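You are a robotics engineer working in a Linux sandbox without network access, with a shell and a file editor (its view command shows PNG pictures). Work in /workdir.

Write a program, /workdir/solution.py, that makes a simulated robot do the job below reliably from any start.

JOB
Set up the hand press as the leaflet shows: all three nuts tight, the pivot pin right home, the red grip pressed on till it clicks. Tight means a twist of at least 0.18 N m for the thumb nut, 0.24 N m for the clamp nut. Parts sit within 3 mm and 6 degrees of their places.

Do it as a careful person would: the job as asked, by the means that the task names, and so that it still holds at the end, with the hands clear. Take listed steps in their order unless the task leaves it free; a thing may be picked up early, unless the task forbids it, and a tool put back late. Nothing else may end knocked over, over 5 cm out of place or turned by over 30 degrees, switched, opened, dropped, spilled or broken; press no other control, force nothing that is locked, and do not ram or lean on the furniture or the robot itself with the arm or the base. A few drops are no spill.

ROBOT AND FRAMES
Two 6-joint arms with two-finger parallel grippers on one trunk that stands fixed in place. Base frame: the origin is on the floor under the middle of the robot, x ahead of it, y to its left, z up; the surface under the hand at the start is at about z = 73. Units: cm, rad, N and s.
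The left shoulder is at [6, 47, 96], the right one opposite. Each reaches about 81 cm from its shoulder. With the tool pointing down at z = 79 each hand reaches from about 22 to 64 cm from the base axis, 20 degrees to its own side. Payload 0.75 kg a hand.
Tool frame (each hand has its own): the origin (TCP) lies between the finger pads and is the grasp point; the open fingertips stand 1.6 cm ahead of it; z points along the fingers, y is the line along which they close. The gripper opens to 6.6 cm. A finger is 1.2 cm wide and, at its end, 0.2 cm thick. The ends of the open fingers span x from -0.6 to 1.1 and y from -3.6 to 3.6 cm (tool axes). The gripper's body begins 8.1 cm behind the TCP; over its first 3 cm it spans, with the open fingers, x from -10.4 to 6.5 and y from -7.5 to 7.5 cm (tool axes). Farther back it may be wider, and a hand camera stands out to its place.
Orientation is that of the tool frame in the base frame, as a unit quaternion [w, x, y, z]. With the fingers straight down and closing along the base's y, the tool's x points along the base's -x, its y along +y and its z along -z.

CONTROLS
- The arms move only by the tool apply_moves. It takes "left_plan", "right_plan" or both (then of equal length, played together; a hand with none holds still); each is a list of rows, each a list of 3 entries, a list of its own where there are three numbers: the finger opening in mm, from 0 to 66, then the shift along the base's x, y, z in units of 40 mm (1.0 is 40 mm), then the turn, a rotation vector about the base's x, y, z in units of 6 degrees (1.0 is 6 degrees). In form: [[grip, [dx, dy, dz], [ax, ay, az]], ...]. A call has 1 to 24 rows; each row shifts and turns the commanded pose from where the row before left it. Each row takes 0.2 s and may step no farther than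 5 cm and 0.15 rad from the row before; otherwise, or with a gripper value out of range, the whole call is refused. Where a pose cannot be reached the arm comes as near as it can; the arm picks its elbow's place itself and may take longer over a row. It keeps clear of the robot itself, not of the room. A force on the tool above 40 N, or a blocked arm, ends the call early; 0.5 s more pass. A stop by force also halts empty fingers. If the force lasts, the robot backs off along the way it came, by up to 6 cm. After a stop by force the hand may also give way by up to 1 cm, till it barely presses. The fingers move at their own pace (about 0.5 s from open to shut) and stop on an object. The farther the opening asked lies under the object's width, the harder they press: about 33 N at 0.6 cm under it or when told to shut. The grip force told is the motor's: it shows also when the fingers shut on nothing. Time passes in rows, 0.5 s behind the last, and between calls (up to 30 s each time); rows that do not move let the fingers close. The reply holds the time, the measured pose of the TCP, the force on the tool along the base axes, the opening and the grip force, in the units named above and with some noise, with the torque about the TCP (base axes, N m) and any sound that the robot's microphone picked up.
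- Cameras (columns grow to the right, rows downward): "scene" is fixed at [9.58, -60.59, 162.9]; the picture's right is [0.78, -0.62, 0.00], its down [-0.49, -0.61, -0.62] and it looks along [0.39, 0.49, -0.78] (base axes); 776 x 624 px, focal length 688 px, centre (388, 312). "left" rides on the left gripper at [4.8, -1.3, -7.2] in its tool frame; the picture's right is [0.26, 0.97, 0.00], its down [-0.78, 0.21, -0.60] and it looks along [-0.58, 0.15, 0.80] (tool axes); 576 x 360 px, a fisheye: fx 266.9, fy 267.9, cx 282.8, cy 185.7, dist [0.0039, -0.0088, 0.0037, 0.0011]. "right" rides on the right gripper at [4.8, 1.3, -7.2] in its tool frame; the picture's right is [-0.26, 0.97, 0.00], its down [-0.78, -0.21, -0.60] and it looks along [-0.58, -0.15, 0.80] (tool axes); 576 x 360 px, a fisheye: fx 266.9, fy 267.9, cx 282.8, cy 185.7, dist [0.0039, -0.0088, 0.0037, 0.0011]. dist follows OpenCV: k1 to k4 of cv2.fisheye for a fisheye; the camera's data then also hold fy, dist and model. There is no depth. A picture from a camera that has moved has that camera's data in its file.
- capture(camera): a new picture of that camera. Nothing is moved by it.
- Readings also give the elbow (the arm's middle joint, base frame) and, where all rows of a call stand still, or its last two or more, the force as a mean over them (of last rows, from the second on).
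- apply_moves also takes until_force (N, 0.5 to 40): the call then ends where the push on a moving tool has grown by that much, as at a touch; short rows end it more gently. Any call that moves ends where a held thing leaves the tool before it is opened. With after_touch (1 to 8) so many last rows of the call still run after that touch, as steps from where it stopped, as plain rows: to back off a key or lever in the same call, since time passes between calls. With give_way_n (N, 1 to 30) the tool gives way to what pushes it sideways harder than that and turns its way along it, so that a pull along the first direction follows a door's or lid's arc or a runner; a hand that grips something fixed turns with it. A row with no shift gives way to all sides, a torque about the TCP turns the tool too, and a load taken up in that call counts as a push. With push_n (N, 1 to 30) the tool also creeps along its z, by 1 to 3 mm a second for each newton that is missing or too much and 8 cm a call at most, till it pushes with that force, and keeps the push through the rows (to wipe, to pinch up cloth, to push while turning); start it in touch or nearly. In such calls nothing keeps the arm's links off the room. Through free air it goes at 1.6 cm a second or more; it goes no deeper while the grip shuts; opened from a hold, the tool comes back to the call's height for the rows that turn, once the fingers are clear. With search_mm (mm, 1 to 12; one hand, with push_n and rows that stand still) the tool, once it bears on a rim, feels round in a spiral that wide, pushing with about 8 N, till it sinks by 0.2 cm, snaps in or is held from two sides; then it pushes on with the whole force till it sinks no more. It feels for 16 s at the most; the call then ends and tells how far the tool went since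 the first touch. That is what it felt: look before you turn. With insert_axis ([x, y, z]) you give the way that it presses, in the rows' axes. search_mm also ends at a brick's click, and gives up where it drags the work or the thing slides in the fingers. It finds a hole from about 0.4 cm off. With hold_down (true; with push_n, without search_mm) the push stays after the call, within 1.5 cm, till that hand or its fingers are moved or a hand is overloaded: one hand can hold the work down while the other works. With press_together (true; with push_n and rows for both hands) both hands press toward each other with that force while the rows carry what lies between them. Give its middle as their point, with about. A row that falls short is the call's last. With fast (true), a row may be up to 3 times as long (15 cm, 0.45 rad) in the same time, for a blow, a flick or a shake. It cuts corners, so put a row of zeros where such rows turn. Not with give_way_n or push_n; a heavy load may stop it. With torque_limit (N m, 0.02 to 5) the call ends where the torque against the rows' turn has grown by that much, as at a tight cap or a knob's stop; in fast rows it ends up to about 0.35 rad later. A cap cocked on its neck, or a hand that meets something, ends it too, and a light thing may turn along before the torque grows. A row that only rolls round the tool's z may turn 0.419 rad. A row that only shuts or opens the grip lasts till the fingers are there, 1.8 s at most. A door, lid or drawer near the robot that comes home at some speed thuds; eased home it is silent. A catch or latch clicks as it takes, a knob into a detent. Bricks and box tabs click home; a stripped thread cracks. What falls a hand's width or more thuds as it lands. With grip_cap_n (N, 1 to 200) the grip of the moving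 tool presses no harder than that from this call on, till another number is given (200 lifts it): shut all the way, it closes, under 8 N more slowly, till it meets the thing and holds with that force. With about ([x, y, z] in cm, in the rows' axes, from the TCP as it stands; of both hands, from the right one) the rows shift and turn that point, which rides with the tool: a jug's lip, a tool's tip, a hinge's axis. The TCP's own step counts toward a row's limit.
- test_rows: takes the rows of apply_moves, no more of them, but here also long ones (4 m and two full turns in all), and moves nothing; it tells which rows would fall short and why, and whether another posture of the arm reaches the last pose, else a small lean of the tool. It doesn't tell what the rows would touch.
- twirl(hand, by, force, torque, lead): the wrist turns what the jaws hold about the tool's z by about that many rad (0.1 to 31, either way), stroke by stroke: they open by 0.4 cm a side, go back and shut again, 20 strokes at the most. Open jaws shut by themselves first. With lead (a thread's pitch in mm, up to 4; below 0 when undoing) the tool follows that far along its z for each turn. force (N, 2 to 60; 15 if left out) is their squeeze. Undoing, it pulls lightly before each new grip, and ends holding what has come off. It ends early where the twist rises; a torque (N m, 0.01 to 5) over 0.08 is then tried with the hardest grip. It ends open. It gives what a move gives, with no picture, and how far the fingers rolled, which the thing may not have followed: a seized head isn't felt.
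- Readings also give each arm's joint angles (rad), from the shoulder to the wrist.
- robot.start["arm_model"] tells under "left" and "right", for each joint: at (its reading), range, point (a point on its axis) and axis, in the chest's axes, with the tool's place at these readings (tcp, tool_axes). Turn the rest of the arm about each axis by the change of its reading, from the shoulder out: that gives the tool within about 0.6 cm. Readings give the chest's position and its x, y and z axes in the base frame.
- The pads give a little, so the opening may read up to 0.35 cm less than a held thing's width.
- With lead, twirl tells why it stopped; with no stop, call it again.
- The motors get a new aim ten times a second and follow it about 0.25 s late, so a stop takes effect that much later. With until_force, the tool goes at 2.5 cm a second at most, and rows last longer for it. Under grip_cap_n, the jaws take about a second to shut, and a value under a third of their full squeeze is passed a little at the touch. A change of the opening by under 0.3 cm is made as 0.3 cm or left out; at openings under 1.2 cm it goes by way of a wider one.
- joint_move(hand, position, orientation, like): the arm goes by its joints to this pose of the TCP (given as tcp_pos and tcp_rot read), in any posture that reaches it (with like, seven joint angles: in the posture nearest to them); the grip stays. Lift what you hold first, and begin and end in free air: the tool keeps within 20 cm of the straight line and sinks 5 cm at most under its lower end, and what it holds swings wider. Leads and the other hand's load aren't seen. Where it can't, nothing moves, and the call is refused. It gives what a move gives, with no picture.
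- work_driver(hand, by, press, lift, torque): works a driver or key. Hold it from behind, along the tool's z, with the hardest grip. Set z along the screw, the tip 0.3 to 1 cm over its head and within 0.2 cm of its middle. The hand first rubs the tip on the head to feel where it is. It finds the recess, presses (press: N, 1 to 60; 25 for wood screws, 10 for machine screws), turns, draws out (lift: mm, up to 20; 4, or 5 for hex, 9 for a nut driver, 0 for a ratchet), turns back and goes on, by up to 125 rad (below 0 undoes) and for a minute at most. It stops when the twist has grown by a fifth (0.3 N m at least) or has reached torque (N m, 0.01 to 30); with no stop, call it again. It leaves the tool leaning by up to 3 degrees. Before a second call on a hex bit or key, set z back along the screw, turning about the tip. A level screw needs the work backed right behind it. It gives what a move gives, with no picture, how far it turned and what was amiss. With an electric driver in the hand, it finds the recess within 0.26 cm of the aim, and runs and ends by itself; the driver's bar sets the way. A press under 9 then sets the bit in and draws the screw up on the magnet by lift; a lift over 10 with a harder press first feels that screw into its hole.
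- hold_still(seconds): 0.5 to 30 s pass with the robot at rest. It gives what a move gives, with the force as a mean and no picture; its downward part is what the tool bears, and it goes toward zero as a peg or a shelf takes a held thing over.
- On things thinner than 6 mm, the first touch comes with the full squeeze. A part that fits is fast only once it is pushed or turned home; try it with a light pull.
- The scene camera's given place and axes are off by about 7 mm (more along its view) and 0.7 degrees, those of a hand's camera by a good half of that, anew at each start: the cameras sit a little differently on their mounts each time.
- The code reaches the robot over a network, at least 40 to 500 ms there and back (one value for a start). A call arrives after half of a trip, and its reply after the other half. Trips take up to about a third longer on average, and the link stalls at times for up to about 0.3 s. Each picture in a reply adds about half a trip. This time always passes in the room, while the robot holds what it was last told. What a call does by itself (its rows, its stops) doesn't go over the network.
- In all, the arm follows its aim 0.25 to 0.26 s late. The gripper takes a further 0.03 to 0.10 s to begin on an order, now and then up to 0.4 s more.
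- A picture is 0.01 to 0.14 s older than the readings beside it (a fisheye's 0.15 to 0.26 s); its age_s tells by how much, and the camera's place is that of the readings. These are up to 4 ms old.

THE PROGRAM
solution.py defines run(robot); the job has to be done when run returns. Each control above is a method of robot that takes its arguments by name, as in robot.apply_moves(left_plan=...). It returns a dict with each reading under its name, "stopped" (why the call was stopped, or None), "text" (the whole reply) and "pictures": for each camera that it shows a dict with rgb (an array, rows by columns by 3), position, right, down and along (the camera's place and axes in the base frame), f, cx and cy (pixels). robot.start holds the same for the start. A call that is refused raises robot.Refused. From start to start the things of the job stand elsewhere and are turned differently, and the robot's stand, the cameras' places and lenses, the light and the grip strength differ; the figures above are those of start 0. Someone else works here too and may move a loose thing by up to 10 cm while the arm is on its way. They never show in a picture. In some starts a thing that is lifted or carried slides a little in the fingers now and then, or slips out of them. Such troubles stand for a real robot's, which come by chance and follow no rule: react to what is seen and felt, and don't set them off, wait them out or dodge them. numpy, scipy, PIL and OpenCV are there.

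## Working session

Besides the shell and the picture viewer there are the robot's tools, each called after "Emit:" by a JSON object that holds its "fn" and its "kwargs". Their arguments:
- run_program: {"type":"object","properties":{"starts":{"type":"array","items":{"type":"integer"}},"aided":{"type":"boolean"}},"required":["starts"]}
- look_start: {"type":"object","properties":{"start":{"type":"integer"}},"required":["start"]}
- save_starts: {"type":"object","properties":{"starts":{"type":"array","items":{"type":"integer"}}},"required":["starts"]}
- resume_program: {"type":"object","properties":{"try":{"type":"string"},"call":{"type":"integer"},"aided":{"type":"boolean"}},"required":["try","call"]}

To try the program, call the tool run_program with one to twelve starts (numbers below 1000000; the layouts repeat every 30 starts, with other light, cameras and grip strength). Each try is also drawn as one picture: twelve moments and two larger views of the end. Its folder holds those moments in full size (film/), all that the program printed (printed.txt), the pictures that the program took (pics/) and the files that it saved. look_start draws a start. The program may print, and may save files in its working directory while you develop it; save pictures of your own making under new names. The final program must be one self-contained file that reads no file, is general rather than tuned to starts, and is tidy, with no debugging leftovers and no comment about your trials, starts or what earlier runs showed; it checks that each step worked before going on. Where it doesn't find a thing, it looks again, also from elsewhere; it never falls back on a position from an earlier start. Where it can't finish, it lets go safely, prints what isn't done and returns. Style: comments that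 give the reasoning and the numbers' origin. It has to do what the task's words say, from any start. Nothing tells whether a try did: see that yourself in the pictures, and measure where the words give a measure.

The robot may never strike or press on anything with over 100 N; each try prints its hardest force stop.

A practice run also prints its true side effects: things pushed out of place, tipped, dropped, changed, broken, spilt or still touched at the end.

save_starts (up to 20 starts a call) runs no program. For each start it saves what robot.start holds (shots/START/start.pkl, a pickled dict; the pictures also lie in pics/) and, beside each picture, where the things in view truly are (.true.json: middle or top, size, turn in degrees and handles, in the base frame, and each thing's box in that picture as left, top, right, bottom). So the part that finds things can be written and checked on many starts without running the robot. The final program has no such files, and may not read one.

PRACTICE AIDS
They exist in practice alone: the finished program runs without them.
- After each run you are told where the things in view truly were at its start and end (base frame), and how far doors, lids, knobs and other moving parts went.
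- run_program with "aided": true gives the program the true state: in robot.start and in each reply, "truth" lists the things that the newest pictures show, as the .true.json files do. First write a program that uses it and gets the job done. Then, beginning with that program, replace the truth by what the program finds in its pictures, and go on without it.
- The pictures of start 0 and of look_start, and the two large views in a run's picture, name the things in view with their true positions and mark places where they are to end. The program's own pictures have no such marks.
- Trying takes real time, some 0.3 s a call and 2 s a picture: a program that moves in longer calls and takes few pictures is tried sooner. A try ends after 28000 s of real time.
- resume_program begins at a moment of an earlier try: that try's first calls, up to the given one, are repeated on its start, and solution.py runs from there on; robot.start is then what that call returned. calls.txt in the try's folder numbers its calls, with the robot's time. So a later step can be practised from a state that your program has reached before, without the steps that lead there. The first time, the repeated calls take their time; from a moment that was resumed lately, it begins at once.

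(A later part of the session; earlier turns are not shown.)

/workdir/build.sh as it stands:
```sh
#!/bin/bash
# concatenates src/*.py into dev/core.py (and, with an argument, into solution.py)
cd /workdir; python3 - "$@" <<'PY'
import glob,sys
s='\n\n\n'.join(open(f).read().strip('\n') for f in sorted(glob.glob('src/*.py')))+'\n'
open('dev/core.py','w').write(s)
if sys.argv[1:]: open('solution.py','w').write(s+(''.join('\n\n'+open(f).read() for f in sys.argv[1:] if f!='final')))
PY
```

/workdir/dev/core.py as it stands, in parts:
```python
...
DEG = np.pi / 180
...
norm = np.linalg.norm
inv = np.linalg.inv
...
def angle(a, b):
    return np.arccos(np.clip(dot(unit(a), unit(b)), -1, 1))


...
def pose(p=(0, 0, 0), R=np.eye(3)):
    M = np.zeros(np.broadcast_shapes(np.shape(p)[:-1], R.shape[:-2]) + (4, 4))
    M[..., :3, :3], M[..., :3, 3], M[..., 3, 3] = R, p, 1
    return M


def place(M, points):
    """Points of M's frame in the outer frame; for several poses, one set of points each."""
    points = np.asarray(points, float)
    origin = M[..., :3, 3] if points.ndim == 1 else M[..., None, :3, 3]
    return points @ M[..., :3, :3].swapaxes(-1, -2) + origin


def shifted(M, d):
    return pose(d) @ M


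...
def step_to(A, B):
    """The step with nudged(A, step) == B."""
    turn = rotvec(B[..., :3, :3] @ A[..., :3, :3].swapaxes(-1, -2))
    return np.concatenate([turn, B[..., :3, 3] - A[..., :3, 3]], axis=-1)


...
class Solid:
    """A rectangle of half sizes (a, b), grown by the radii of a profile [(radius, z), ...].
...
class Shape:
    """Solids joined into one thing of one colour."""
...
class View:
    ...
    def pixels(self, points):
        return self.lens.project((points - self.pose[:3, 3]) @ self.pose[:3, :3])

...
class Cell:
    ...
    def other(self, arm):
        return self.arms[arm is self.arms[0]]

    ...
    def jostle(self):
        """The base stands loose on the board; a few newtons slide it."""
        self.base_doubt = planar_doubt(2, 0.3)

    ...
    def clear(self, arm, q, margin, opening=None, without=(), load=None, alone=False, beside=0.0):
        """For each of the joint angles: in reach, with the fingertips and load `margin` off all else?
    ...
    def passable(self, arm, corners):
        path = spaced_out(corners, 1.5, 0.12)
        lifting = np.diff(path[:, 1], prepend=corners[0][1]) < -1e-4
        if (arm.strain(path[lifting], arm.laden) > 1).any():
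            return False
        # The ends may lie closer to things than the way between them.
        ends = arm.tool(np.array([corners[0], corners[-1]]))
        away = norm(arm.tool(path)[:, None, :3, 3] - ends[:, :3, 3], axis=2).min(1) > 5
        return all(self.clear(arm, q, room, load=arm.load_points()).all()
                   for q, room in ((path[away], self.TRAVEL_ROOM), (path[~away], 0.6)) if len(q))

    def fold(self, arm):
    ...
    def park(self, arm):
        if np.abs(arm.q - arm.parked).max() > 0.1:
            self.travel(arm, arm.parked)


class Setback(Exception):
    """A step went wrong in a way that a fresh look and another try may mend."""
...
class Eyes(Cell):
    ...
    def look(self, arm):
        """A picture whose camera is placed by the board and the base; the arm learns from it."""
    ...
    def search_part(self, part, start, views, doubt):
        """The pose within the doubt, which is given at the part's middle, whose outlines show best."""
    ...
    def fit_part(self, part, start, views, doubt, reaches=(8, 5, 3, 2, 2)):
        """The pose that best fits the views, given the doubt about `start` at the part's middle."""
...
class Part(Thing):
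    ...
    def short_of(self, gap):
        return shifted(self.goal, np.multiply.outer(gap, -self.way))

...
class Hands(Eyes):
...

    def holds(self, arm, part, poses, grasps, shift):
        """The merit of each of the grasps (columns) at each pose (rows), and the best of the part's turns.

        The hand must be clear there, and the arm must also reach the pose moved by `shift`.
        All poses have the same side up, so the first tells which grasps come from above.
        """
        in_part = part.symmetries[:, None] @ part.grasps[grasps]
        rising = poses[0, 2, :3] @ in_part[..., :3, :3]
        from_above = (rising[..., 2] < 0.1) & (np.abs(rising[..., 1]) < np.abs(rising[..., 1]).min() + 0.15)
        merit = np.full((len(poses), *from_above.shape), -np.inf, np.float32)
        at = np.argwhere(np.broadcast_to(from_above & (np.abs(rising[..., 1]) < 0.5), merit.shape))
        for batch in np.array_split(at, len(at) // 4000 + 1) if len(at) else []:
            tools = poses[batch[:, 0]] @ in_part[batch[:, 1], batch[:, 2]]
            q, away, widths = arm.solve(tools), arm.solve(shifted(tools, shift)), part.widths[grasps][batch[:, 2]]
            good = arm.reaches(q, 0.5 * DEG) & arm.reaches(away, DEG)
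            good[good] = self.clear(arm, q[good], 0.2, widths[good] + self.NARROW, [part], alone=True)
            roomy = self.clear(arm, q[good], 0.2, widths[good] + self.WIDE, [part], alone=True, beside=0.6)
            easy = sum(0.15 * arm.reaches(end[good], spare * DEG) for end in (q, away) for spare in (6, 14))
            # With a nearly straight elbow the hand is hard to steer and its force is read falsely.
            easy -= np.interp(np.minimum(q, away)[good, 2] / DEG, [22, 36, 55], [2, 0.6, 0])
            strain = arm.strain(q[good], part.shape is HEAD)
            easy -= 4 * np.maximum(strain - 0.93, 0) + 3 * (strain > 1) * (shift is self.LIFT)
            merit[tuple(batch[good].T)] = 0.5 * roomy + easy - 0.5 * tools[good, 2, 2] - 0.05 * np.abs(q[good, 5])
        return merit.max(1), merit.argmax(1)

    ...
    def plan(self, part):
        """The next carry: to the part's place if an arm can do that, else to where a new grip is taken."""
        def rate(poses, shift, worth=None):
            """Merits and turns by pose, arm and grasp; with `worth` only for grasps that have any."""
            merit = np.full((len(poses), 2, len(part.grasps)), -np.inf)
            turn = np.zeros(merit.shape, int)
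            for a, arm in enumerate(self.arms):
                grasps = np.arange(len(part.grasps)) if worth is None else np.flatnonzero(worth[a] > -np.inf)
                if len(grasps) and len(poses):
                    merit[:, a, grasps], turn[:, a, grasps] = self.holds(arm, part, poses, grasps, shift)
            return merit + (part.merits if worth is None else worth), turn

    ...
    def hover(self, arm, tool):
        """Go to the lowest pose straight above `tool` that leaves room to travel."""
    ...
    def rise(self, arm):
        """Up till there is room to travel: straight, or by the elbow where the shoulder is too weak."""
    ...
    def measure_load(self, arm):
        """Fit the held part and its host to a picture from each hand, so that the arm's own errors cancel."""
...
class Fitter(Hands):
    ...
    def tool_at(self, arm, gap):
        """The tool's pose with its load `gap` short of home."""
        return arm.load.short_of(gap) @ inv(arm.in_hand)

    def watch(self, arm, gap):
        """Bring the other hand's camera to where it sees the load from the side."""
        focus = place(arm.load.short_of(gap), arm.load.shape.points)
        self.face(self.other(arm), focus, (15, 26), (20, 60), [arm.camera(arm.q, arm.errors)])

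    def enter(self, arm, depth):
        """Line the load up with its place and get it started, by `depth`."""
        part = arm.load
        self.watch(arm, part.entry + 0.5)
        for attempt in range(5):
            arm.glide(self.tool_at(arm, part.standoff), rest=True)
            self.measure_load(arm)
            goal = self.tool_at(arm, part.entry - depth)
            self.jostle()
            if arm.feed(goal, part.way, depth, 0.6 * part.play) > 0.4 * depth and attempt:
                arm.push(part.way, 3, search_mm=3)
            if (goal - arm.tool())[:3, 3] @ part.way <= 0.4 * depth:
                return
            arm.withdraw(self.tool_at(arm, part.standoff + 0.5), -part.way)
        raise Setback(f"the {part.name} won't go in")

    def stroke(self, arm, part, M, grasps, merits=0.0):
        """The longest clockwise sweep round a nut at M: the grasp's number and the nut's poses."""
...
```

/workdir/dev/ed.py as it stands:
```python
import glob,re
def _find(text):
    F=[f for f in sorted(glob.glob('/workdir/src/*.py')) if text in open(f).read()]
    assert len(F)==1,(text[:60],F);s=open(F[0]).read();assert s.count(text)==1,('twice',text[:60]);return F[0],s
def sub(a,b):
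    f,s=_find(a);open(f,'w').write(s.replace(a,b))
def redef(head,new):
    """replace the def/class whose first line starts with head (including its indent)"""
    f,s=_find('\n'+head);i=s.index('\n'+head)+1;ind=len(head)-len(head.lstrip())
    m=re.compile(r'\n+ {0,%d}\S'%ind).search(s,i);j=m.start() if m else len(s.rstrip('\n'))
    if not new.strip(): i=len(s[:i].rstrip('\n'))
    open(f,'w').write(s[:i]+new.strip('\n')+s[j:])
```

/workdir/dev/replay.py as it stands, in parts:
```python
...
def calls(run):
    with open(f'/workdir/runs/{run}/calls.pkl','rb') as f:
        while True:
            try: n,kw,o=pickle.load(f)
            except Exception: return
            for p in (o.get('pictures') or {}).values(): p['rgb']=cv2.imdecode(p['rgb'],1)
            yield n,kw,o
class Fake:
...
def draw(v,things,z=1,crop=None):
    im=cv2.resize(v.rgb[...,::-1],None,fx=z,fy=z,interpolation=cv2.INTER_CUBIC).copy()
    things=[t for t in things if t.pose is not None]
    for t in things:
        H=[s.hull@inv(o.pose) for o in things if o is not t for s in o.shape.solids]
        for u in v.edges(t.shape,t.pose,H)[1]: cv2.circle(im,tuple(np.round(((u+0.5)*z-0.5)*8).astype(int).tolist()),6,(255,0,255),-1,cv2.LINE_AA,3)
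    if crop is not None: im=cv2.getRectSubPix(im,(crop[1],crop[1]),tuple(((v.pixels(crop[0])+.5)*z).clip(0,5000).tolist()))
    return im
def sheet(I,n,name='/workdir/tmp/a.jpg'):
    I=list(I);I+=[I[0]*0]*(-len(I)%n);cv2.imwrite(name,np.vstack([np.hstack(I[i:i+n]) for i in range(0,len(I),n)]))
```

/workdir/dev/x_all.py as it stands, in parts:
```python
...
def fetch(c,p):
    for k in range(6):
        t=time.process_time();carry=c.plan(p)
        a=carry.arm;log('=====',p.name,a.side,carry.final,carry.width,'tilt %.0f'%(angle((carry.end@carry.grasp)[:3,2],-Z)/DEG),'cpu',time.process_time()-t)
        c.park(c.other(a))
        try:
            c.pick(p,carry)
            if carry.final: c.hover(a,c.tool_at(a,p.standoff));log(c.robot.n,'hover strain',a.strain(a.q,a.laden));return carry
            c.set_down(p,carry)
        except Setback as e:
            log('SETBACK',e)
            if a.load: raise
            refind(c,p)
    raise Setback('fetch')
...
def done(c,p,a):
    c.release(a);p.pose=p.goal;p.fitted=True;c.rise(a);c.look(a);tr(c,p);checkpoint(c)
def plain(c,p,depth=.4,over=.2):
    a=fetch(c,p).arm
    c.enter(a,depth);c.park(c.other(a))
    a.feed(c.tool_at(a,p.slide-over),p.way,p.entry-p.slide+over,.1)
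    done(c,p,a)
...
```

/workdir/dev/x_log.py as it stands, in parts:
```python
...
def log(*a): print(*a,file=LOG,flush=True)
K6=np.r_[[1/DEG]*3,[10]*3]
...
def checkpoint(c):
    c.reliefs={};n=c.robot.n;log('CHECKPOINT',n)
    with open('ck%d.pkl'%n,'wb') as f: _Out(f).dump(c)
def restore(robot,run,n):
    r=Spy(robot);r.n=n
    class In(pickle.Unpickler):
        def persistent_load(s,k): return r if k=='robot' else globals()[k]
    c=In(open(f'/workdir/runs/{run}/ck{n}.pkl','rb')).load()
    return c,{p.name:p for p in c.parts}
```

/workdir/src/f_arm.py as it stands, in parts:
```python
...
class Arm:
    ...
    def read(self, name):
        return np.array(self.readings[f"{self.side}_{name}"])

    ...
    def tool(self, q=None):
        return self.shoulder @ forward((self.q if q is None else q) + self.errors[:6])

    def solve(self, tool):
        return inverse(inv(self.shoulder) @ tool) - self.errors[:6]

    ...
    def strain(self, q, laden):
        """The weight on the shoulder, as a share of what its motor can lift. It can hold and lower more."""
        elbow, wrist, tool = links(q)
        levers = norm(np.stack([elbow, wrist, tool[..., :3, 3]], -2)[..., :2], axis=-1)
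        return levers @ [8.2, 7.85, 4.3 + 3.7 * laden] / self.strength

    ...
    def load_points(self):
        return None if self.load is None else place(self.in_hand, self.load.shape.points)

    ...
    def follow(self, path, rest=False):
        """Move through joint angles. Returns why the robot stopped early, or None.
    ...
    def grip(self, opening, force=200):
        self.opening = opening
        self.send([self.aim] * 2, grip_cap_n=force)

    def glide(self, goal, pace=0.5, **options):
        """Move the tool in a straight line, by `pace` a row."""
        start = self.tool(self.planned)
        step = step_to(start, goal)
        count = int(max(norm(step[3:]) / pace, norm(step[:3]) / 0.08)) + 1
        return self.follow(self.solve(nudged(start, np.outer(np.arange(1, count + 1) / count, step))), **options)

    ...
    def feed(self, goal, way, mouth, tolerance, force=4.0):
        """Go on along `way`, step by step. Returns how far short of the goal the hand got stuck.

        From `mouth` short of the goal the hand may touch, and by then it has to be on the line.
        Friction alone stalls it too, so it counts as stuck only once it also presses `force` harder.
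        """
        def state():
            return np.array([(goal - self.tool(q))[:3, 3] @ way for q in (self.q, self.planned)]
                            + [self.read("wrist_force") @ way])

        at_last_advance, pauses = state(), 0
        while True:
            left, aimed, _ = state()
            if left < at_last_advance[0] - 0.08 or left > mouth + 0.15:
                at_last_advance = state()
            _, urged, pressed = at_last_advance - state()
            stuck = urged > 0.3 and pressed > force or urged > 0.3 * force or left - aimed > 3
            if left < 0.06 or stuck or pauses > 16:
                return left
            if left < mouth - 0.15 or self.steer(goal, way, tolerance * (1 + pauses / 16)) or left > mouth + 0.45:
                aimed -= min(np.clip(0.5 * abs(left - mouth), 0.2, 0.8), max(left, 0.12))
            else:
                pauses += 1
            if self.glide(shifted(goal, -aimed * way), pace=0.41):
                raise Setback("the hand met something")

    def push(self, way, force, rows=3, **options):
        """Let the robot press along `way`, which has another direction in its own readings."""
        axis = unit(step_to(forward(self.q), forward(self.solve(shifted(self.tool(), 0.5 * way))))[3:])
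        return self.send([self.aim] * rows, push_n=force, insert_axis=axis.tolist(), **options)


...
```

View /workdir/tmp/a.jpg

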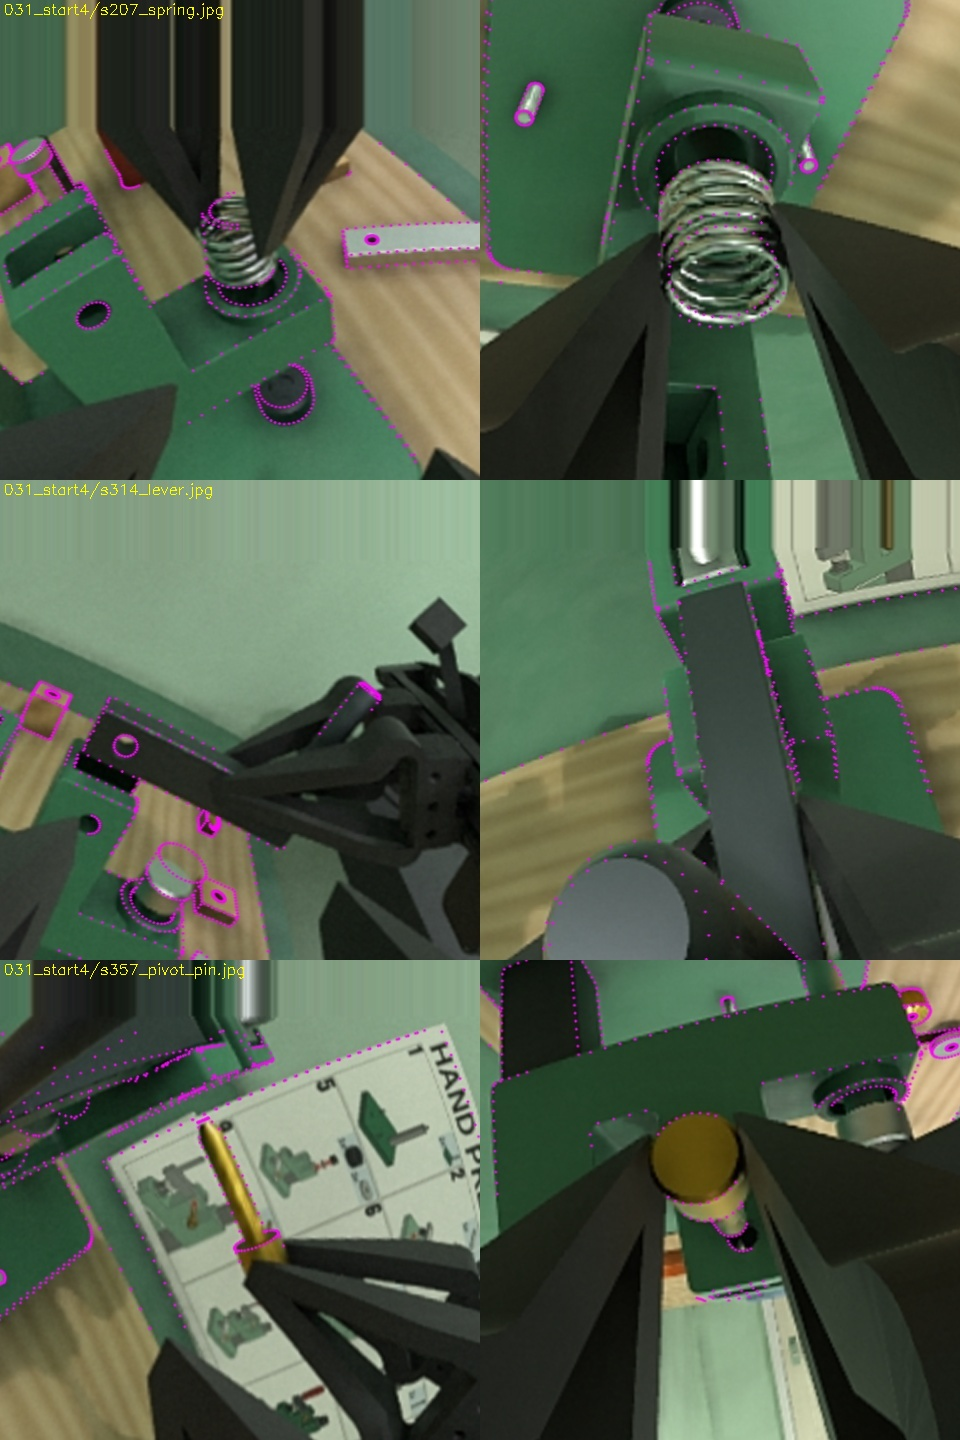

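```bash
cd /workdir
./py - <<'E'
from ed import *
sub('''        at_last_advance, pauses = state(), 0
''','''        on_line = shifted(goal, -state()[1] * way)
        if np.abs(self.solve(on_line) - self.planned).max() > 0.05 * DEG:
            self.glide(on_line)
        at_last_advance, pauses = state(), 0
''')
sub("def holds(self, arm, part, poses, grasps, shift):","def holds(self, arm, part, poses, grasps, widths, shift):")
sub("part.symmetries[:, None] @ part.grasps[grasps]","part.symmetries[:, None] @ grasps")
sub("q, away, widths = arm.solve(tools), arm.solve(shifted(tools, shift)), part.widths[grasps][batch[:, 2]]","q, away, width = arm.solve(tools), arm.solve(shifted(tools, shift)), widths[batch[:, 2]]")
sub("widths[good] + self.NARROW","width[good] + self.NARROW")
sub("widths[good] + self.WIDE","width[good] + self.WIDE")
sub('''                grasps = np.arange(len(part.grasps)) if worth is None else np.flatnonzero(worth[a] > -np.inf)
                if len(grasps) and len(poses):
                    merit[:, a, grasps], turn[:, a, grasps] = self.holds(arm, part, poses, grasps, shift)
''','''                g = np.arange(len(part.grasps)) if worth is None else np.flatnonzero(worth[a] > -np.inf)
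                if len(g) and len(poses):
                    merit[:, a, g], turn[:, a, g] = self.holds(arm, part, poses, part.grasps[g], part.widths[g], shift)
''')
redef('    def enter(self','''
    def line_up(self, arm):
        """Hold the load before its place and measure it. If it has swivelled, the hand may need another side."""
        part = arm.load
        for _ in range(3):
            self.park(self.other(arm))
            self.hover(arm, self.tool_at(arm, part.standoff))
            arm.glide(self.tool_at(arm, part.standoff), rest=True)
            self.watch(arm, part.entry + 0.5)
            self.measure_load(arm)
            q = arm.solve(self.tool_at(arm, [part.slide, part.standoff]))
            if self.clear(arm, q, 0.05, arm.width + self.NARROW, [part], alone=True).all() and q[:, 2].min() > 30 * DEG:
                return
            merit, turn = self.holds(arm, part, part.short_of([part.slide]), inv(arm.in_hand)[None],
                                     np.array([arm.width]), (part.slide - part.standoff) * part.way)
            if np.isinf(merit).all():
                break
            self.rise(arm)
            arm.in_hand = arm.in_hand @ inv(part.symmetries[turn.item()])
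        raise Setback(f"the {part.name} sits askew in the fingers")

    def enter(self, arm, depth):
        """Get the load started in its place, by `depth`."""
        part = arm.load
        for attempt in range(6):
            if attempt % 2:
                self.measure_load(arm)      # resting on the rim, it shows its miss most plainly
            else:
                self.line_up(arm)
            goal = self.tool_at(arm, part.entry - depth)
            self.jostle()
            if arm.feed(goal, part.way, depth, 0.6 * part.play) > 0.4 * depth and attempt % 2:
                arm.push(part.way, 3, search_mm=3)
            if (goal - arm.tool())[:3, 3] @ part.way <= 0.4 * depth:
                return
            if attempt % 2:
                arm.glide(self.tool_at(arm, part.standoff))
                self.rise(arm)
        raise Setback(f"the {part.name} won't go in")
''')
sub('''        ends = arm.tool(np.array([corners[0], corners[-1]]))
        away = norm(arm.tool(path)[:, None, :3, 3] - ends[:, :3, 3], axis=2).min(1) > 5
        return all(self.clear(arm, q, room, load=arm.load_points()).all()
                   for q, room in ((path[away], self.TRAVEL_ROOM), (path[~away], 0.6)) if len(q))
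''','''        ends = np.array([corners[0], corners[-1]])
        gone, to_go = norm(arm.tool(path)[:, :3, 3] - arm.tool(ends)[:, None, :3, 3], axis=2)
        away = np.minimum(gone, to_go) > 6
        near = ~away & (self.clear(arm, ends[:1], 0.6, load=arm.load_points()) | (gone > 3))
        return all(self.clear(arm, q, room, load=arm.load_points()).all()
                   for q, room in ((path[away], self.TRAVEL_ROOM), (path[near], 0.6)) if len(q))
''')
E
python3 - <<'E'
s=open('dev/x_all.py').read()
s=s.replace("c.hover(a,c.tool_at(a,p.standoff));log(c.robot.n,'hover strain',a.strain(a.q,a.laden));return carry","return carry")
open('dev/x_all.py','w').write(s)
E
cat > dev/x_nut.py <<'E'
def T(c,name): 
    t=[t for t in c.robot.last_truth if t['name']==name]
    return t and ((t[0]['centre']-c.o).round(1),t[0]['yaw'],t[0]['tilt'])
def clamp(robot):
    c,P=restore(robot,'030_start2',458);p=P['clamp nut'];c.park(c.arms[0]);a=c.arms[1];h=.1
    g,S=c.stroke(a,p,p.goal,p.grasps,.5*p.merits);G=p.grasps[g];log('strokes',len(S),'tilt',angle(G[:3,2],-Z)/DEG,G[:3,3])
    a.opening=p.widths[0]+1.1;c.hover(a,shifted(S[0]@G,h*Z));c.look(a);S=p.goal@pose(R=(inv(p.goal)@S)[:,:3,:3])
    for k in range(8):
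        a.feed(shifted(S[0]@G,h*Z),-Z,0,.1);a.grip(0);R=[]
        for M in S[2::2]:
            a.follow(a.solve(shifted(M@G,Z*h))[None]);R.append([a.read('ft_torque')[2],a.width,T(c,'press base')[1],T(c,'press head')[1],T(c,'clamp nut')[1]])
            if abs(R[-1][2]+90)>12: break
        R=np.array(R);log(c.robot.n,'Tz',R[:,0],T(c,'clamp nut'))
        if k>1: log('   w',R[:,1],'base',R[:,2],'head',R[:,3],'nut',R[:,4])
        a.grip(p.widths[0]+1.1)
        if abs(R[-1][2]+90)>12 or k>1 and abs(R[-1,4]-R[0,4])<15: break
        a.follow(a.solve(shifted(S[::-1]@G,Z*(h+.5))))
    c.rise(a)
def run(robot):
    if robot.start['time_s']>700: return clamp(robot)
    c,P=restore(robot,'031_start4',184)
    try:
        for n in('spring','ram','lever'): plain(c,P[n],over=.1)
        p=P['pivot pin'];a=fetch(c,p).arm;c.enter(a,.8);checkpoint(c);c.park(c.other(a))
        for g in np.arange(3,-2.1,-.4):
            a.glide(c.tool_at(a,g));log('%.1f'%g,(step_to(c.tool_at(a,0),a.tool())*K6).round(1),a.read('wrist_force'),T(c,'pivot pin'),T(c,'press base'))
            if abs(T(c,'press base')[0][1])>.8: break
        done(c,p,a)
    except Setback as e: log('SETBACK',e);checkpoint(c)
E
./build.sh dev/x_log.py dev/x_truth.py dev/x_all.py dev/x_nut.py && python3 -c "import solution"
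```

```text
(no output)
```

Emit:
{"fn": "resume_program", "kwargs": {"try": "030_start2", "call": 458, "aided": true}}

```text
start 2: the program ran to its end; ended at 906 s after 124 calls; force stops 0; side effects: none; picture: runs/032_start2/film.png
truly, at the start (base frame, cm): lower die middle [42.0, -48.9, 74.2], turned 176.0 degrees; guide fence middle [31.4, -4.1, 74.5], turned 97.0 degrees; square spacer middle [49.3, 10.8, 76.6], turned -13.0 degrees; press head middle [50.4, 25.5, 78.2], turned -157.0 degrees; thick washer middle [29.5, 8.5, 74.9], turned -90.0 degrees; return spring middle [52.6, -17.5, 75.0], turned 82.0 degrees; press ram middle [56.7, -24.3, 78.5], turned -79.0 degrees; press lever middle [48.3, -31.8, 77.6], turned -85.0 degrees; pivot pin middle [29.5, -36.1, 75.5], turned -44.0 degrees; thumb nut middle [44.0, 4.1, 74.5], turned 33.0 degrees; thumb nut middle [42.7, -19.7, 74.5], turned -106.0 degrees; clamp nut middle [34.0, 16.8, 74.9], turned -31.0 degrees; lever grip middle [36.4, -27.0, 77.1], turned -139.0 degrees; press base middle [45.5, -7.5, 82.5], turned -90.0 degrees; press work board middle [40.5, -7.5, 75.4], turned -90.0 degrees
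truly, at the end (base frame, cm): lower die middle [42.0, -48.9, 74.2], turned 176.0 degrees; guide fence middle [31.4, -4.1, 74.5], turned 97.0 degrees; square spacer middle [49.4, -11.5, 78.6], turned -14.0 degrees; press head middle [44.2, -10.2, 85.7], turned -104.0 degrees; thick washer middle [49.4, -11.5, 90.0], turned -116.0 degrees; press ram middle [56.7, -24.3, 78.5], turned -79.0 degrees; press lever middle [48.3, -31.8, 77.6], turned -85.0 degrees; pivot pin middle [29.5, -36.2, 75.5], turned -36.0 degrees; thumb nut middle [44.0, 4.1, 74.5], turned 33.0 degrees; thumb nut middle [42.7, -19.7, 74.5], turned -106.0 degrees; clamp nut middle [49.4, -11.4, 91.2], turned -7.0 degrees; lever grip middle [36.4, -27.0, 77.1], turned -139.0 degrees; press base middle [44.0, -10.1, 82.5], turned -104.0 degrees; press work board middle [40.5, -7.5, 75.4], turned -90.0 degrees; leaflet middle [73.6, -35.8, 86.3], turned -82.0 degrees; tape measure middle [42.3, 70.8, 74.0], turned 130.0 degrees
```

Emit:
{"fn": "resume_program", "kwargs": {"try": "031_start4", "call": 184, "aided": true}}

```text
start 4: the program ran to its end; ended at 302 s after 23 calls; force stops 0; side effects: press spring is still touched; picture: runs/033_start4/film.png
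truly, at the start (base frame, cm): lower die middle [29.1, -30.6, 75.1], turned -149.0 degrees; guide fence middle [31.5, -2.2, 74.5], turned 153.0 degrees; square spacer middle [54.1, 33.1, 76.6], turned 132.0 degrees; press head middle [54.4, 15.8, 78.2], turned -104.0 degrees; thick washer middle [34.5, 18.5, 74.9], turned -90.0 degrees; return spring middle [59.2, -30.1, 75.0], turned 68.0 degrees; press ram middle [50.8, -18.0, 78.5], turned 167.0 degrees; press lever middle [53.3, -21.8, 77.6], turned -85.0 degrees; pivot pin middle [34.5, -26.1, 75.5], turned -44.0 degrees; thumb nut middle [38.5, 13.5, 74.5], turned -73.0 degrees; thumb nut middle [40.4, -9.3, 74.5], turned 56.0 degrees; clamp nut middle [36.0, 36.5, 74.9], turned -154.0 degrees; lever grip middle [45.1, -22.3, 77.1], turned 67.0 degrees; press work board middle [45.5, 2.5, 75.4], turned -90.0 degrees; press base middle [50.5, 2.5, 82.5], turned -90.0 degrees
truly, at the end (base frame, cm): lower die middle [45.6, 2.5, 76.0], turned -80.0 degrees; guide fence middle [31.5, -2.2, 74.5], turned 153.0 degrees; square spacer middle [56.1, 2.4, 78.6], turned 180.0 degrees; press head middle [50.7, 2.4, 85.6], turned -90.0 degrees; thick washer middle [34.5, 18.5, 74.9], turned -90.0 degrees; return spring middle [45.6, 2.5, 86.5], turned 111.0 degrees; press ram middle [50.8, -18.0, 78.5], turned 167.0 degrees; press lever middle [53.4, -21.8, 77.6], turned -85.0 degrees; pivot pin middle [34.5, -26.2, 75.5], turned -36.0 degrees; thumb nut middle [38.5, 13.5, 74.5], turned -73.0 degrees; thumb nut middle [40.4, -9.3, 74.5], turned 56.0 degrees; clamp nut middle [36.0, 36.5, 74.9], turned -154.0 degrees; lever grip middle [45.1, -22.3, 77.1], turned 67.0 degrees; press base middle [50.6, 2.4, 82.5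], turned -90.0 degrees; press work board middle [45.5, 2.5, 75.4], turned -90.0 degrees; leaflet middle [77.3, -21.8, 86.3], turned -90.0 degrees
```

```bash
cd /workdir && ./lg runs/032_start2/log.txt; ./lg runs/033_start4/log.txt
```

```text
strokes 23 tilt 36.0 [-0.13 0. 1.77]
483 Tz [0.21 0.17 0.16 0.15 0.05 0.01 0.09 0.12 0.14 0.13 0.18] (([5.5, -0.5, 17.4]), -44.0, 0)
499 Tz [0.2 0.16 0.14 0.12 0.06 0.06 0.11 0.19 0.18 0.16 0.2] (([5.4, -0.7, 17.3]), -170.0, 0)
516 Tz [0.2 0.21 0.19 0.16 0.1 0.08 0.15 0.19 0.17 0.22 0.29] (([5.3, -1. , 17.3]), 93.0, 0)
 w [3.22 3.22 3.22 3.22 3.22 3.19 3.22 3.22 3.22 3.22 3.22] base [-92. -92. -92. -92. -92. -92. -94. -94. -94. -94. -93.] head [-92. -92. -92. -92. -92. -92. -94. -94. -94. -94. -93.] nut [-146. -158. -171. 178. 165. 154. 141. 129. 117. 105. 93.]
533 Tz [0.28 0.21 0.24 0.17 0.12 0.07 0.24 0.35 0.36 0.44 0.72] (([5.2, -1.2, 17.3]), 12.0, 0)
 w [3.12 3.12 3.12 3.12 3.12 3.12 3.12 3.12 3.07 3. 2.93] base [-93. -93. -93. -93. -93. -93. -94. -94. -94. -94. -94.] head [-93. -93. -93. -93. -93. -93. -94. -94. -94. -94. -94.] nut [107. 94. 83. 70. 58. 46. 34. 23. 17. 13. 12.]
 TEXT 549 @2: the held thing left the tool
551 Tz [0.63 0.65 0.63 0.59 0.48 0.5 0.41 0.32 -0.15 0.11 0.12] (([4.5, -2.4, 17.3]), -3.0, 0)
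 w [3.05 2.98 2.95 2.93 2.86 2.83 2.71 2.42 0. 0. 0.] base [-93. -95. -95. -96. -98. -98. -100. -100. -100. -100. -100.] head [-93. -95. -96. -96. -98. -99. -100. -100. -100. -100. -100.] nut [13. 8. 7. 3. 1. -1. -3. -3. -3. -3. -3.]
578 feed 24 calls [1.4 -0.3 0. 1. 0.4 4.5] J3 49 F [12.5 15.1 16.]
580 Tz [0.13] (([3.9, -3.9, 17.3]), -7.0, 0)
 w [0.] base [-104.] head [-104.] nut [-7.]
===== spring right True 2.12 tilt 18 cpu 0.41
207 measured [(0.85), (0.83)] 0.66 [3.41 -13.06 -1.06 -2.82 -0.55 0.38] host [0.18 -0.09 0.08]
SETBACK the spring sits askew in the fingers
CHECKPOINT 207
```

```bash
cd /workdir && cat >> dev/replay.py <<'E'
def load(run,n):
    r=Fake()
    class In(pickle.Unpickler):
        def persistent_load(s,k): return r if k=='robot' else getattr(core,k)
    c=In(open(f'/workdir/runs/{run}/ck{n}.pkl','rb')).load()
    return c,{p.name:p for p in c.parts}
E
./py - <<'E' | ./lg
from replay import *
c,P=load('030_start2',458);a=c.arms[1];p=P['clamp nut']
g,S=c.stroke(a,p,p.goal,p.grasps,.5*p.merits);G=p.grasps[g];print(p.goal[:3,3],inv(G)[:3,3])
for i,(n,kw,o) in enumerate(calls('032_start2'),458):
    if n=='capture': c.robot.out=o;v=c.look(a);print('look',v.support,p.goal[:3,3]);im=draw(v,c.things,2);continue
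    c.readings.update(o)
    if 470<=i<=500 and i not in range(490,498):
        t=[t for t in o['truth'] if t['name']=='clamp nut'][0]
        print(i,place(a.tool()@inv(G),[0,0,1]),a.width,(t['centre']-c.o).round(1),a.read('wrist_force'))
sheet([im],1)
E
```

```text
[5.51 -0.06 16.3] [0.94 0. 1.51]
look 0.90 [5.51 -0.06 16.3]
470 [5.57 -0.05 17.52] 4.46 [5.7 -0.2 17.4] [4.6 1.6 3.5]
471 [5.51 -0.08 17.36] 4.46 [5.7 -0.2 17.4] [1.4 0.4 3.2]
472 [5.62 -0.06 17.34] 3.38 [5.7 -0.3 17.4] [-2.5 -2.8 3.9]
473 [5.66 -0.07 17.37] 3.38 [5.7 -0.3 17.4] [20. 10.7 0.2]
474 [5.7 -0.07 17.37] 3.38 [5.7 -0.3 17.4] [20.3 12.4 -2.5]
475 [5.74 -0.08 17.36] 3.38 [5.7 -0.3 17.4] [20.9 13. -4.2]
476 [5.78 -0.08 17.35] 3.38 [5.7 -0.3 17.4] [17.9 10.1 -2.9]
477 [5.8 -0.11 17.37] 3.38 [5.7 -0.3 17.4] [17.8 10.7 -1.4]
478 [5.81 -0.15 17.37] 3.38 [5.7 -0.3 17.4] [20.2 13.2 -3.4]
479 [5.72 -0.34 17.35] 3.38 [5.5 -0.5 17.4] [-8.6 -12.4 0.4]
480 [5.74 -0.42 17.36] 3.38 [5.5 -0.5 17.4] [-9.7 -14.6 1.2]
481 [5.76 -0.44 17.33] 3.38 [5.5 -0.5 17.4] [-10.2 -15. 0.2]
482 [5.73 -0.48 17.32] 3.38 [5.5 -0.5 17.4] [-9.7 -17.1 -0.4]
483 [5.71 -0.51 17.32] 3.38 [5.5 -0.5 17.4] [-13. -20.3 0.1]
484 [5.28 0.06 17.34] 4.49 [5.5 -0.5 17.4] [-8.4 -11.8 -0.5]
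485 [5.3 -0.09 17.82] 4.49 [5.5 -0.5 17.4] [8.4 7.5 -1.7]
486 [5.51 0.03 17.93] 4.49 [5.5 -0.5 17.4] [-16.9 -9. -1.4]
487 [5.42 -0.06 17.36] 4.49 [5.5 -0.5 17.4] [5.5 2.7 3.1]
488 [5.42 -0.06 17.34] 3.24 [5.5 -0.5 17.4] [1.5 1.2 3.1]
489 [5.49 -0.09 17.39] 3.24 [5.5 -0.5 17.4] [21.8 12.3 -1.9]
498 [5.77 -0.72 17.37] 3.24 [5.4 -0.7 17.3] [-14. -20.2 0.8]
499 [5.74 -0.8 17.36] 3.24 [5.4 -0.7 17.3] [-16.5 -23. 0.9]
500 [5.35 -0.01 17.46] 4.54 [5.4 -0.7 17.3] [-10.1 -14. -0.3]
```

View /workdir/tmp/a.jpg

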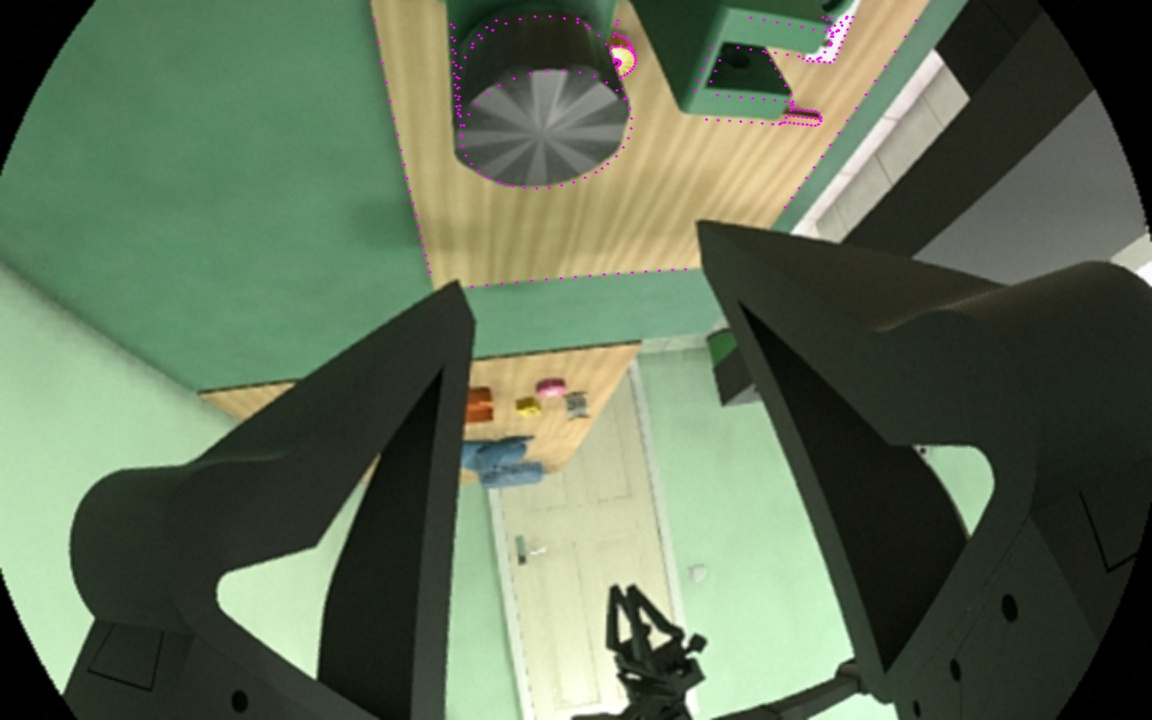

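```bash
cd /workdir && ./py - <<'E' | ./lg
from replay import *
c,P=load('030_start2',458);print(np.sqrt(np.diag(c.base_doubt))*K6, c.o)
E
ls runs/030_start2/pics | tail -2
```

```text
[0.02 0.02 2. 3. 3. 0.03] [45.5 -7.5 73.9]
509_left.json
509_left.png
```

```bash
cd /workdir
./py - <<'E' | ./lg
from replay import *
c,P=load('031_start4',184);a=c.arms[1];p=P['spring'];k=c.plan(p);print(inv(k.grasp)[:3,3],k.grasp[:3,3])
for i,(n,kw,o) in enumerate(calls('033_start4'),184):
    if n!='capture': c.readings.update(o)
    t=[t for t in o['truth'] if t['name']=='return spring']
    if i>=195 and t: t=t[0];print(i,n[:4],a.tool()[:3,3],a.width,a.read('grasp_force'),(t['centre']-c.o).round(1),t['tilt'],a.read('wrist_force'))
E
```

```text
[0.83 0. 2.57] [-0.01 0. 2.7]
195 appl [8.69 -32.55 3.35] 4.56 0.0 [8.7 -32.6 1.1] 0 [-13.9 -4.6 2.7]
196 appl [8.64 -32.55 3.11] 4.56 0.0 [8.7 -32.6 1.1] 0 [-12.7 -4.5 2.7]
197 appl [8.65 -32.54 2.95] 4.56 0.0 [8.7 -32.6 1.1] 0 [-11.2 -3.9 4.]
198 appl [8.66 -32.55 2.7] 4.56 0.1 [8.7 -32.6 1.1] 0 [-10.6 -4.3 3.4]
199 appl [8.76 -32.51 2.69] 2.06 28.2 [8.8 -32.5 1.1] 0 [-8.1 -1.9 3.4]
200 appl [9.27 -32.36 8.75] 2.06 28.0 [9.3 -32.4 7.2] 0 [-1.6 -1.1 -6.8]
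201 appl [4.21 -10.42 21.98] 2.06 27.6 [4.4 -10.3 20.5] 6 [-14.6 -13.8 -3.6]
202 appl [-4.96 0.1 19.98] 2.06 28.1 [-4.9 0.1 18.5] 1 [-12.3 -17.9 -5.4]
203 appl [-4.98 0.08 14.05] 2.06 27.7 [-4.9 0.1 12.5] 0 [14.9 20.8 1.2]
204 appl [-4.99 0.06 14.03] 2.06 27.7 [-4.9 0. 12.5] 0 [11.1 16. -1.1]
205 appl [-4.99 0.05 14.07] 2.06 27.9 [-4.9 0. 12.5] 0 [9.2 12.4 -0.1]
206 capt [-4.99 0.05 14.07] 2.06 27.9 [-4.9 0. 12.5] 0 [9.2 12.4 -0.1]
207 capt [-4.99 0.05 14.07] 2.06 27.9 [-4.9 0. 12.6] 0 [9.2 12.4 -0.1]
```

```bash
cd /workdir && cat > dev/t_spring.py <<'E'
from replay import *
I=[]
for run in('033_start4',):
    c,P=load('033_start4',207);a=c.arms[1];p=P['spring'];V=[]
    for i,(n,kw,o) in enumerate(calls(run),184):
        if n=='capture' and i>205: c.robot.out=o;V.append(c.look(c.arms[kw['camera']=='right']))
    T=pose([-4.95,0.03,11.45]);p.pose=T
    for v in V:
        u=v.pixels(place(T,[0,0,1.1]));I.append(cv2.resize(cv2.getRectSubPix(v.rgb[...,::-1].copy(),(110,110),tuple(u)),None,fx=5,fy=5,interpolation=cv2.INTER_CUBIC))
    D=np.diag([8*DEG,8*DEG,.01,.3,.3,.3])**2
    for name,sh in(('old',p.shape),('plain',Shape('steel',Solid([(1.06,0),(1.06,2.2)],creases=()))),('plain1.02',Shape('steel',Solid([(1.02,0),(1.02,2.2)],creases=())))):
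        p.shape=sh
        for st in[T]+[c.search_part(p,T,V,D) for _ in range(3)]:
            M,e=c.fit_part(p,st,V,D);print(name,(step_to(T,st)*K6).round(1),(step_to(T,M)*K6).round(1),'%.2f %.1f'%(e.support,e.merit))
sheet(I,2)
E
./py t_spring.py | ./lg
```

```text
old [0. 0. 0. 0. 0. 0.] [-1.2 -0.2 0. 0.7 -0.1 -0.8] 0.62 37.5
old [2.7 -14. 0.2 1. 0. 0.6] [1.8 -13.2 0.3 1.3 -0.1 0.2] 0.69 45.8
old [4.3 -15.9 0.2 0.9 0.2 1.] [2.4 -16.5 0.5 1.5 -0. 0.4] 0.71 48.5
old [2.5 -14.2 -1.2 1.2 0.3 0.3] [1.6 -14.6 -1.1 1.6 -0.1 -0.] 0.67 44.5
plain [0. 0. 0. 0. 0. 0.] [0.4 -15.2 0.1 1.5 -0.1 0.2] 0.79 27.7
plain [3.8 -15.8 -0.2 1.2 0.3 0.7] [0.7 -16.1 0.3 1.4 -0.1 0.3] 0.82 29.0
plain [2.3 -16.3 0.2 1.1 0.1 0.7] [0.6 -16.3 0.5 1.5 -0.1 0.3] 0.78 28.5
plain [4.3 -16.1 -0.7 1.4 0.8 0.5] [0.7 -16.4 -0.2 1.5 -0.1 0.4] 0.81 29.0
plain1.02 [0. 0. 0. 0. 0. 0.] [-3.6 -11. 0.1 1. -0.6 -0.1] 0.76 27.7
plain1.02 [-2.6 -12.1 0.1 0.4 -0.7 0.8] [-4.1 -12.1 0.2 1.1 -0.7 0.] 0.78 29.3
plain1.02 [-0.3 -11.9 -0.3 0.4 -0.2 0.8] [-3.2 -11.9 0.1 0.9 -0.6 0.1] 0.76 27.8
plain1.02 [2.1 -12.6 -0.5 0.6 -0.1 0.7] [0.1 -14.9 -0.2 1.5 -0.6 0.1] 0.76 26.4
```

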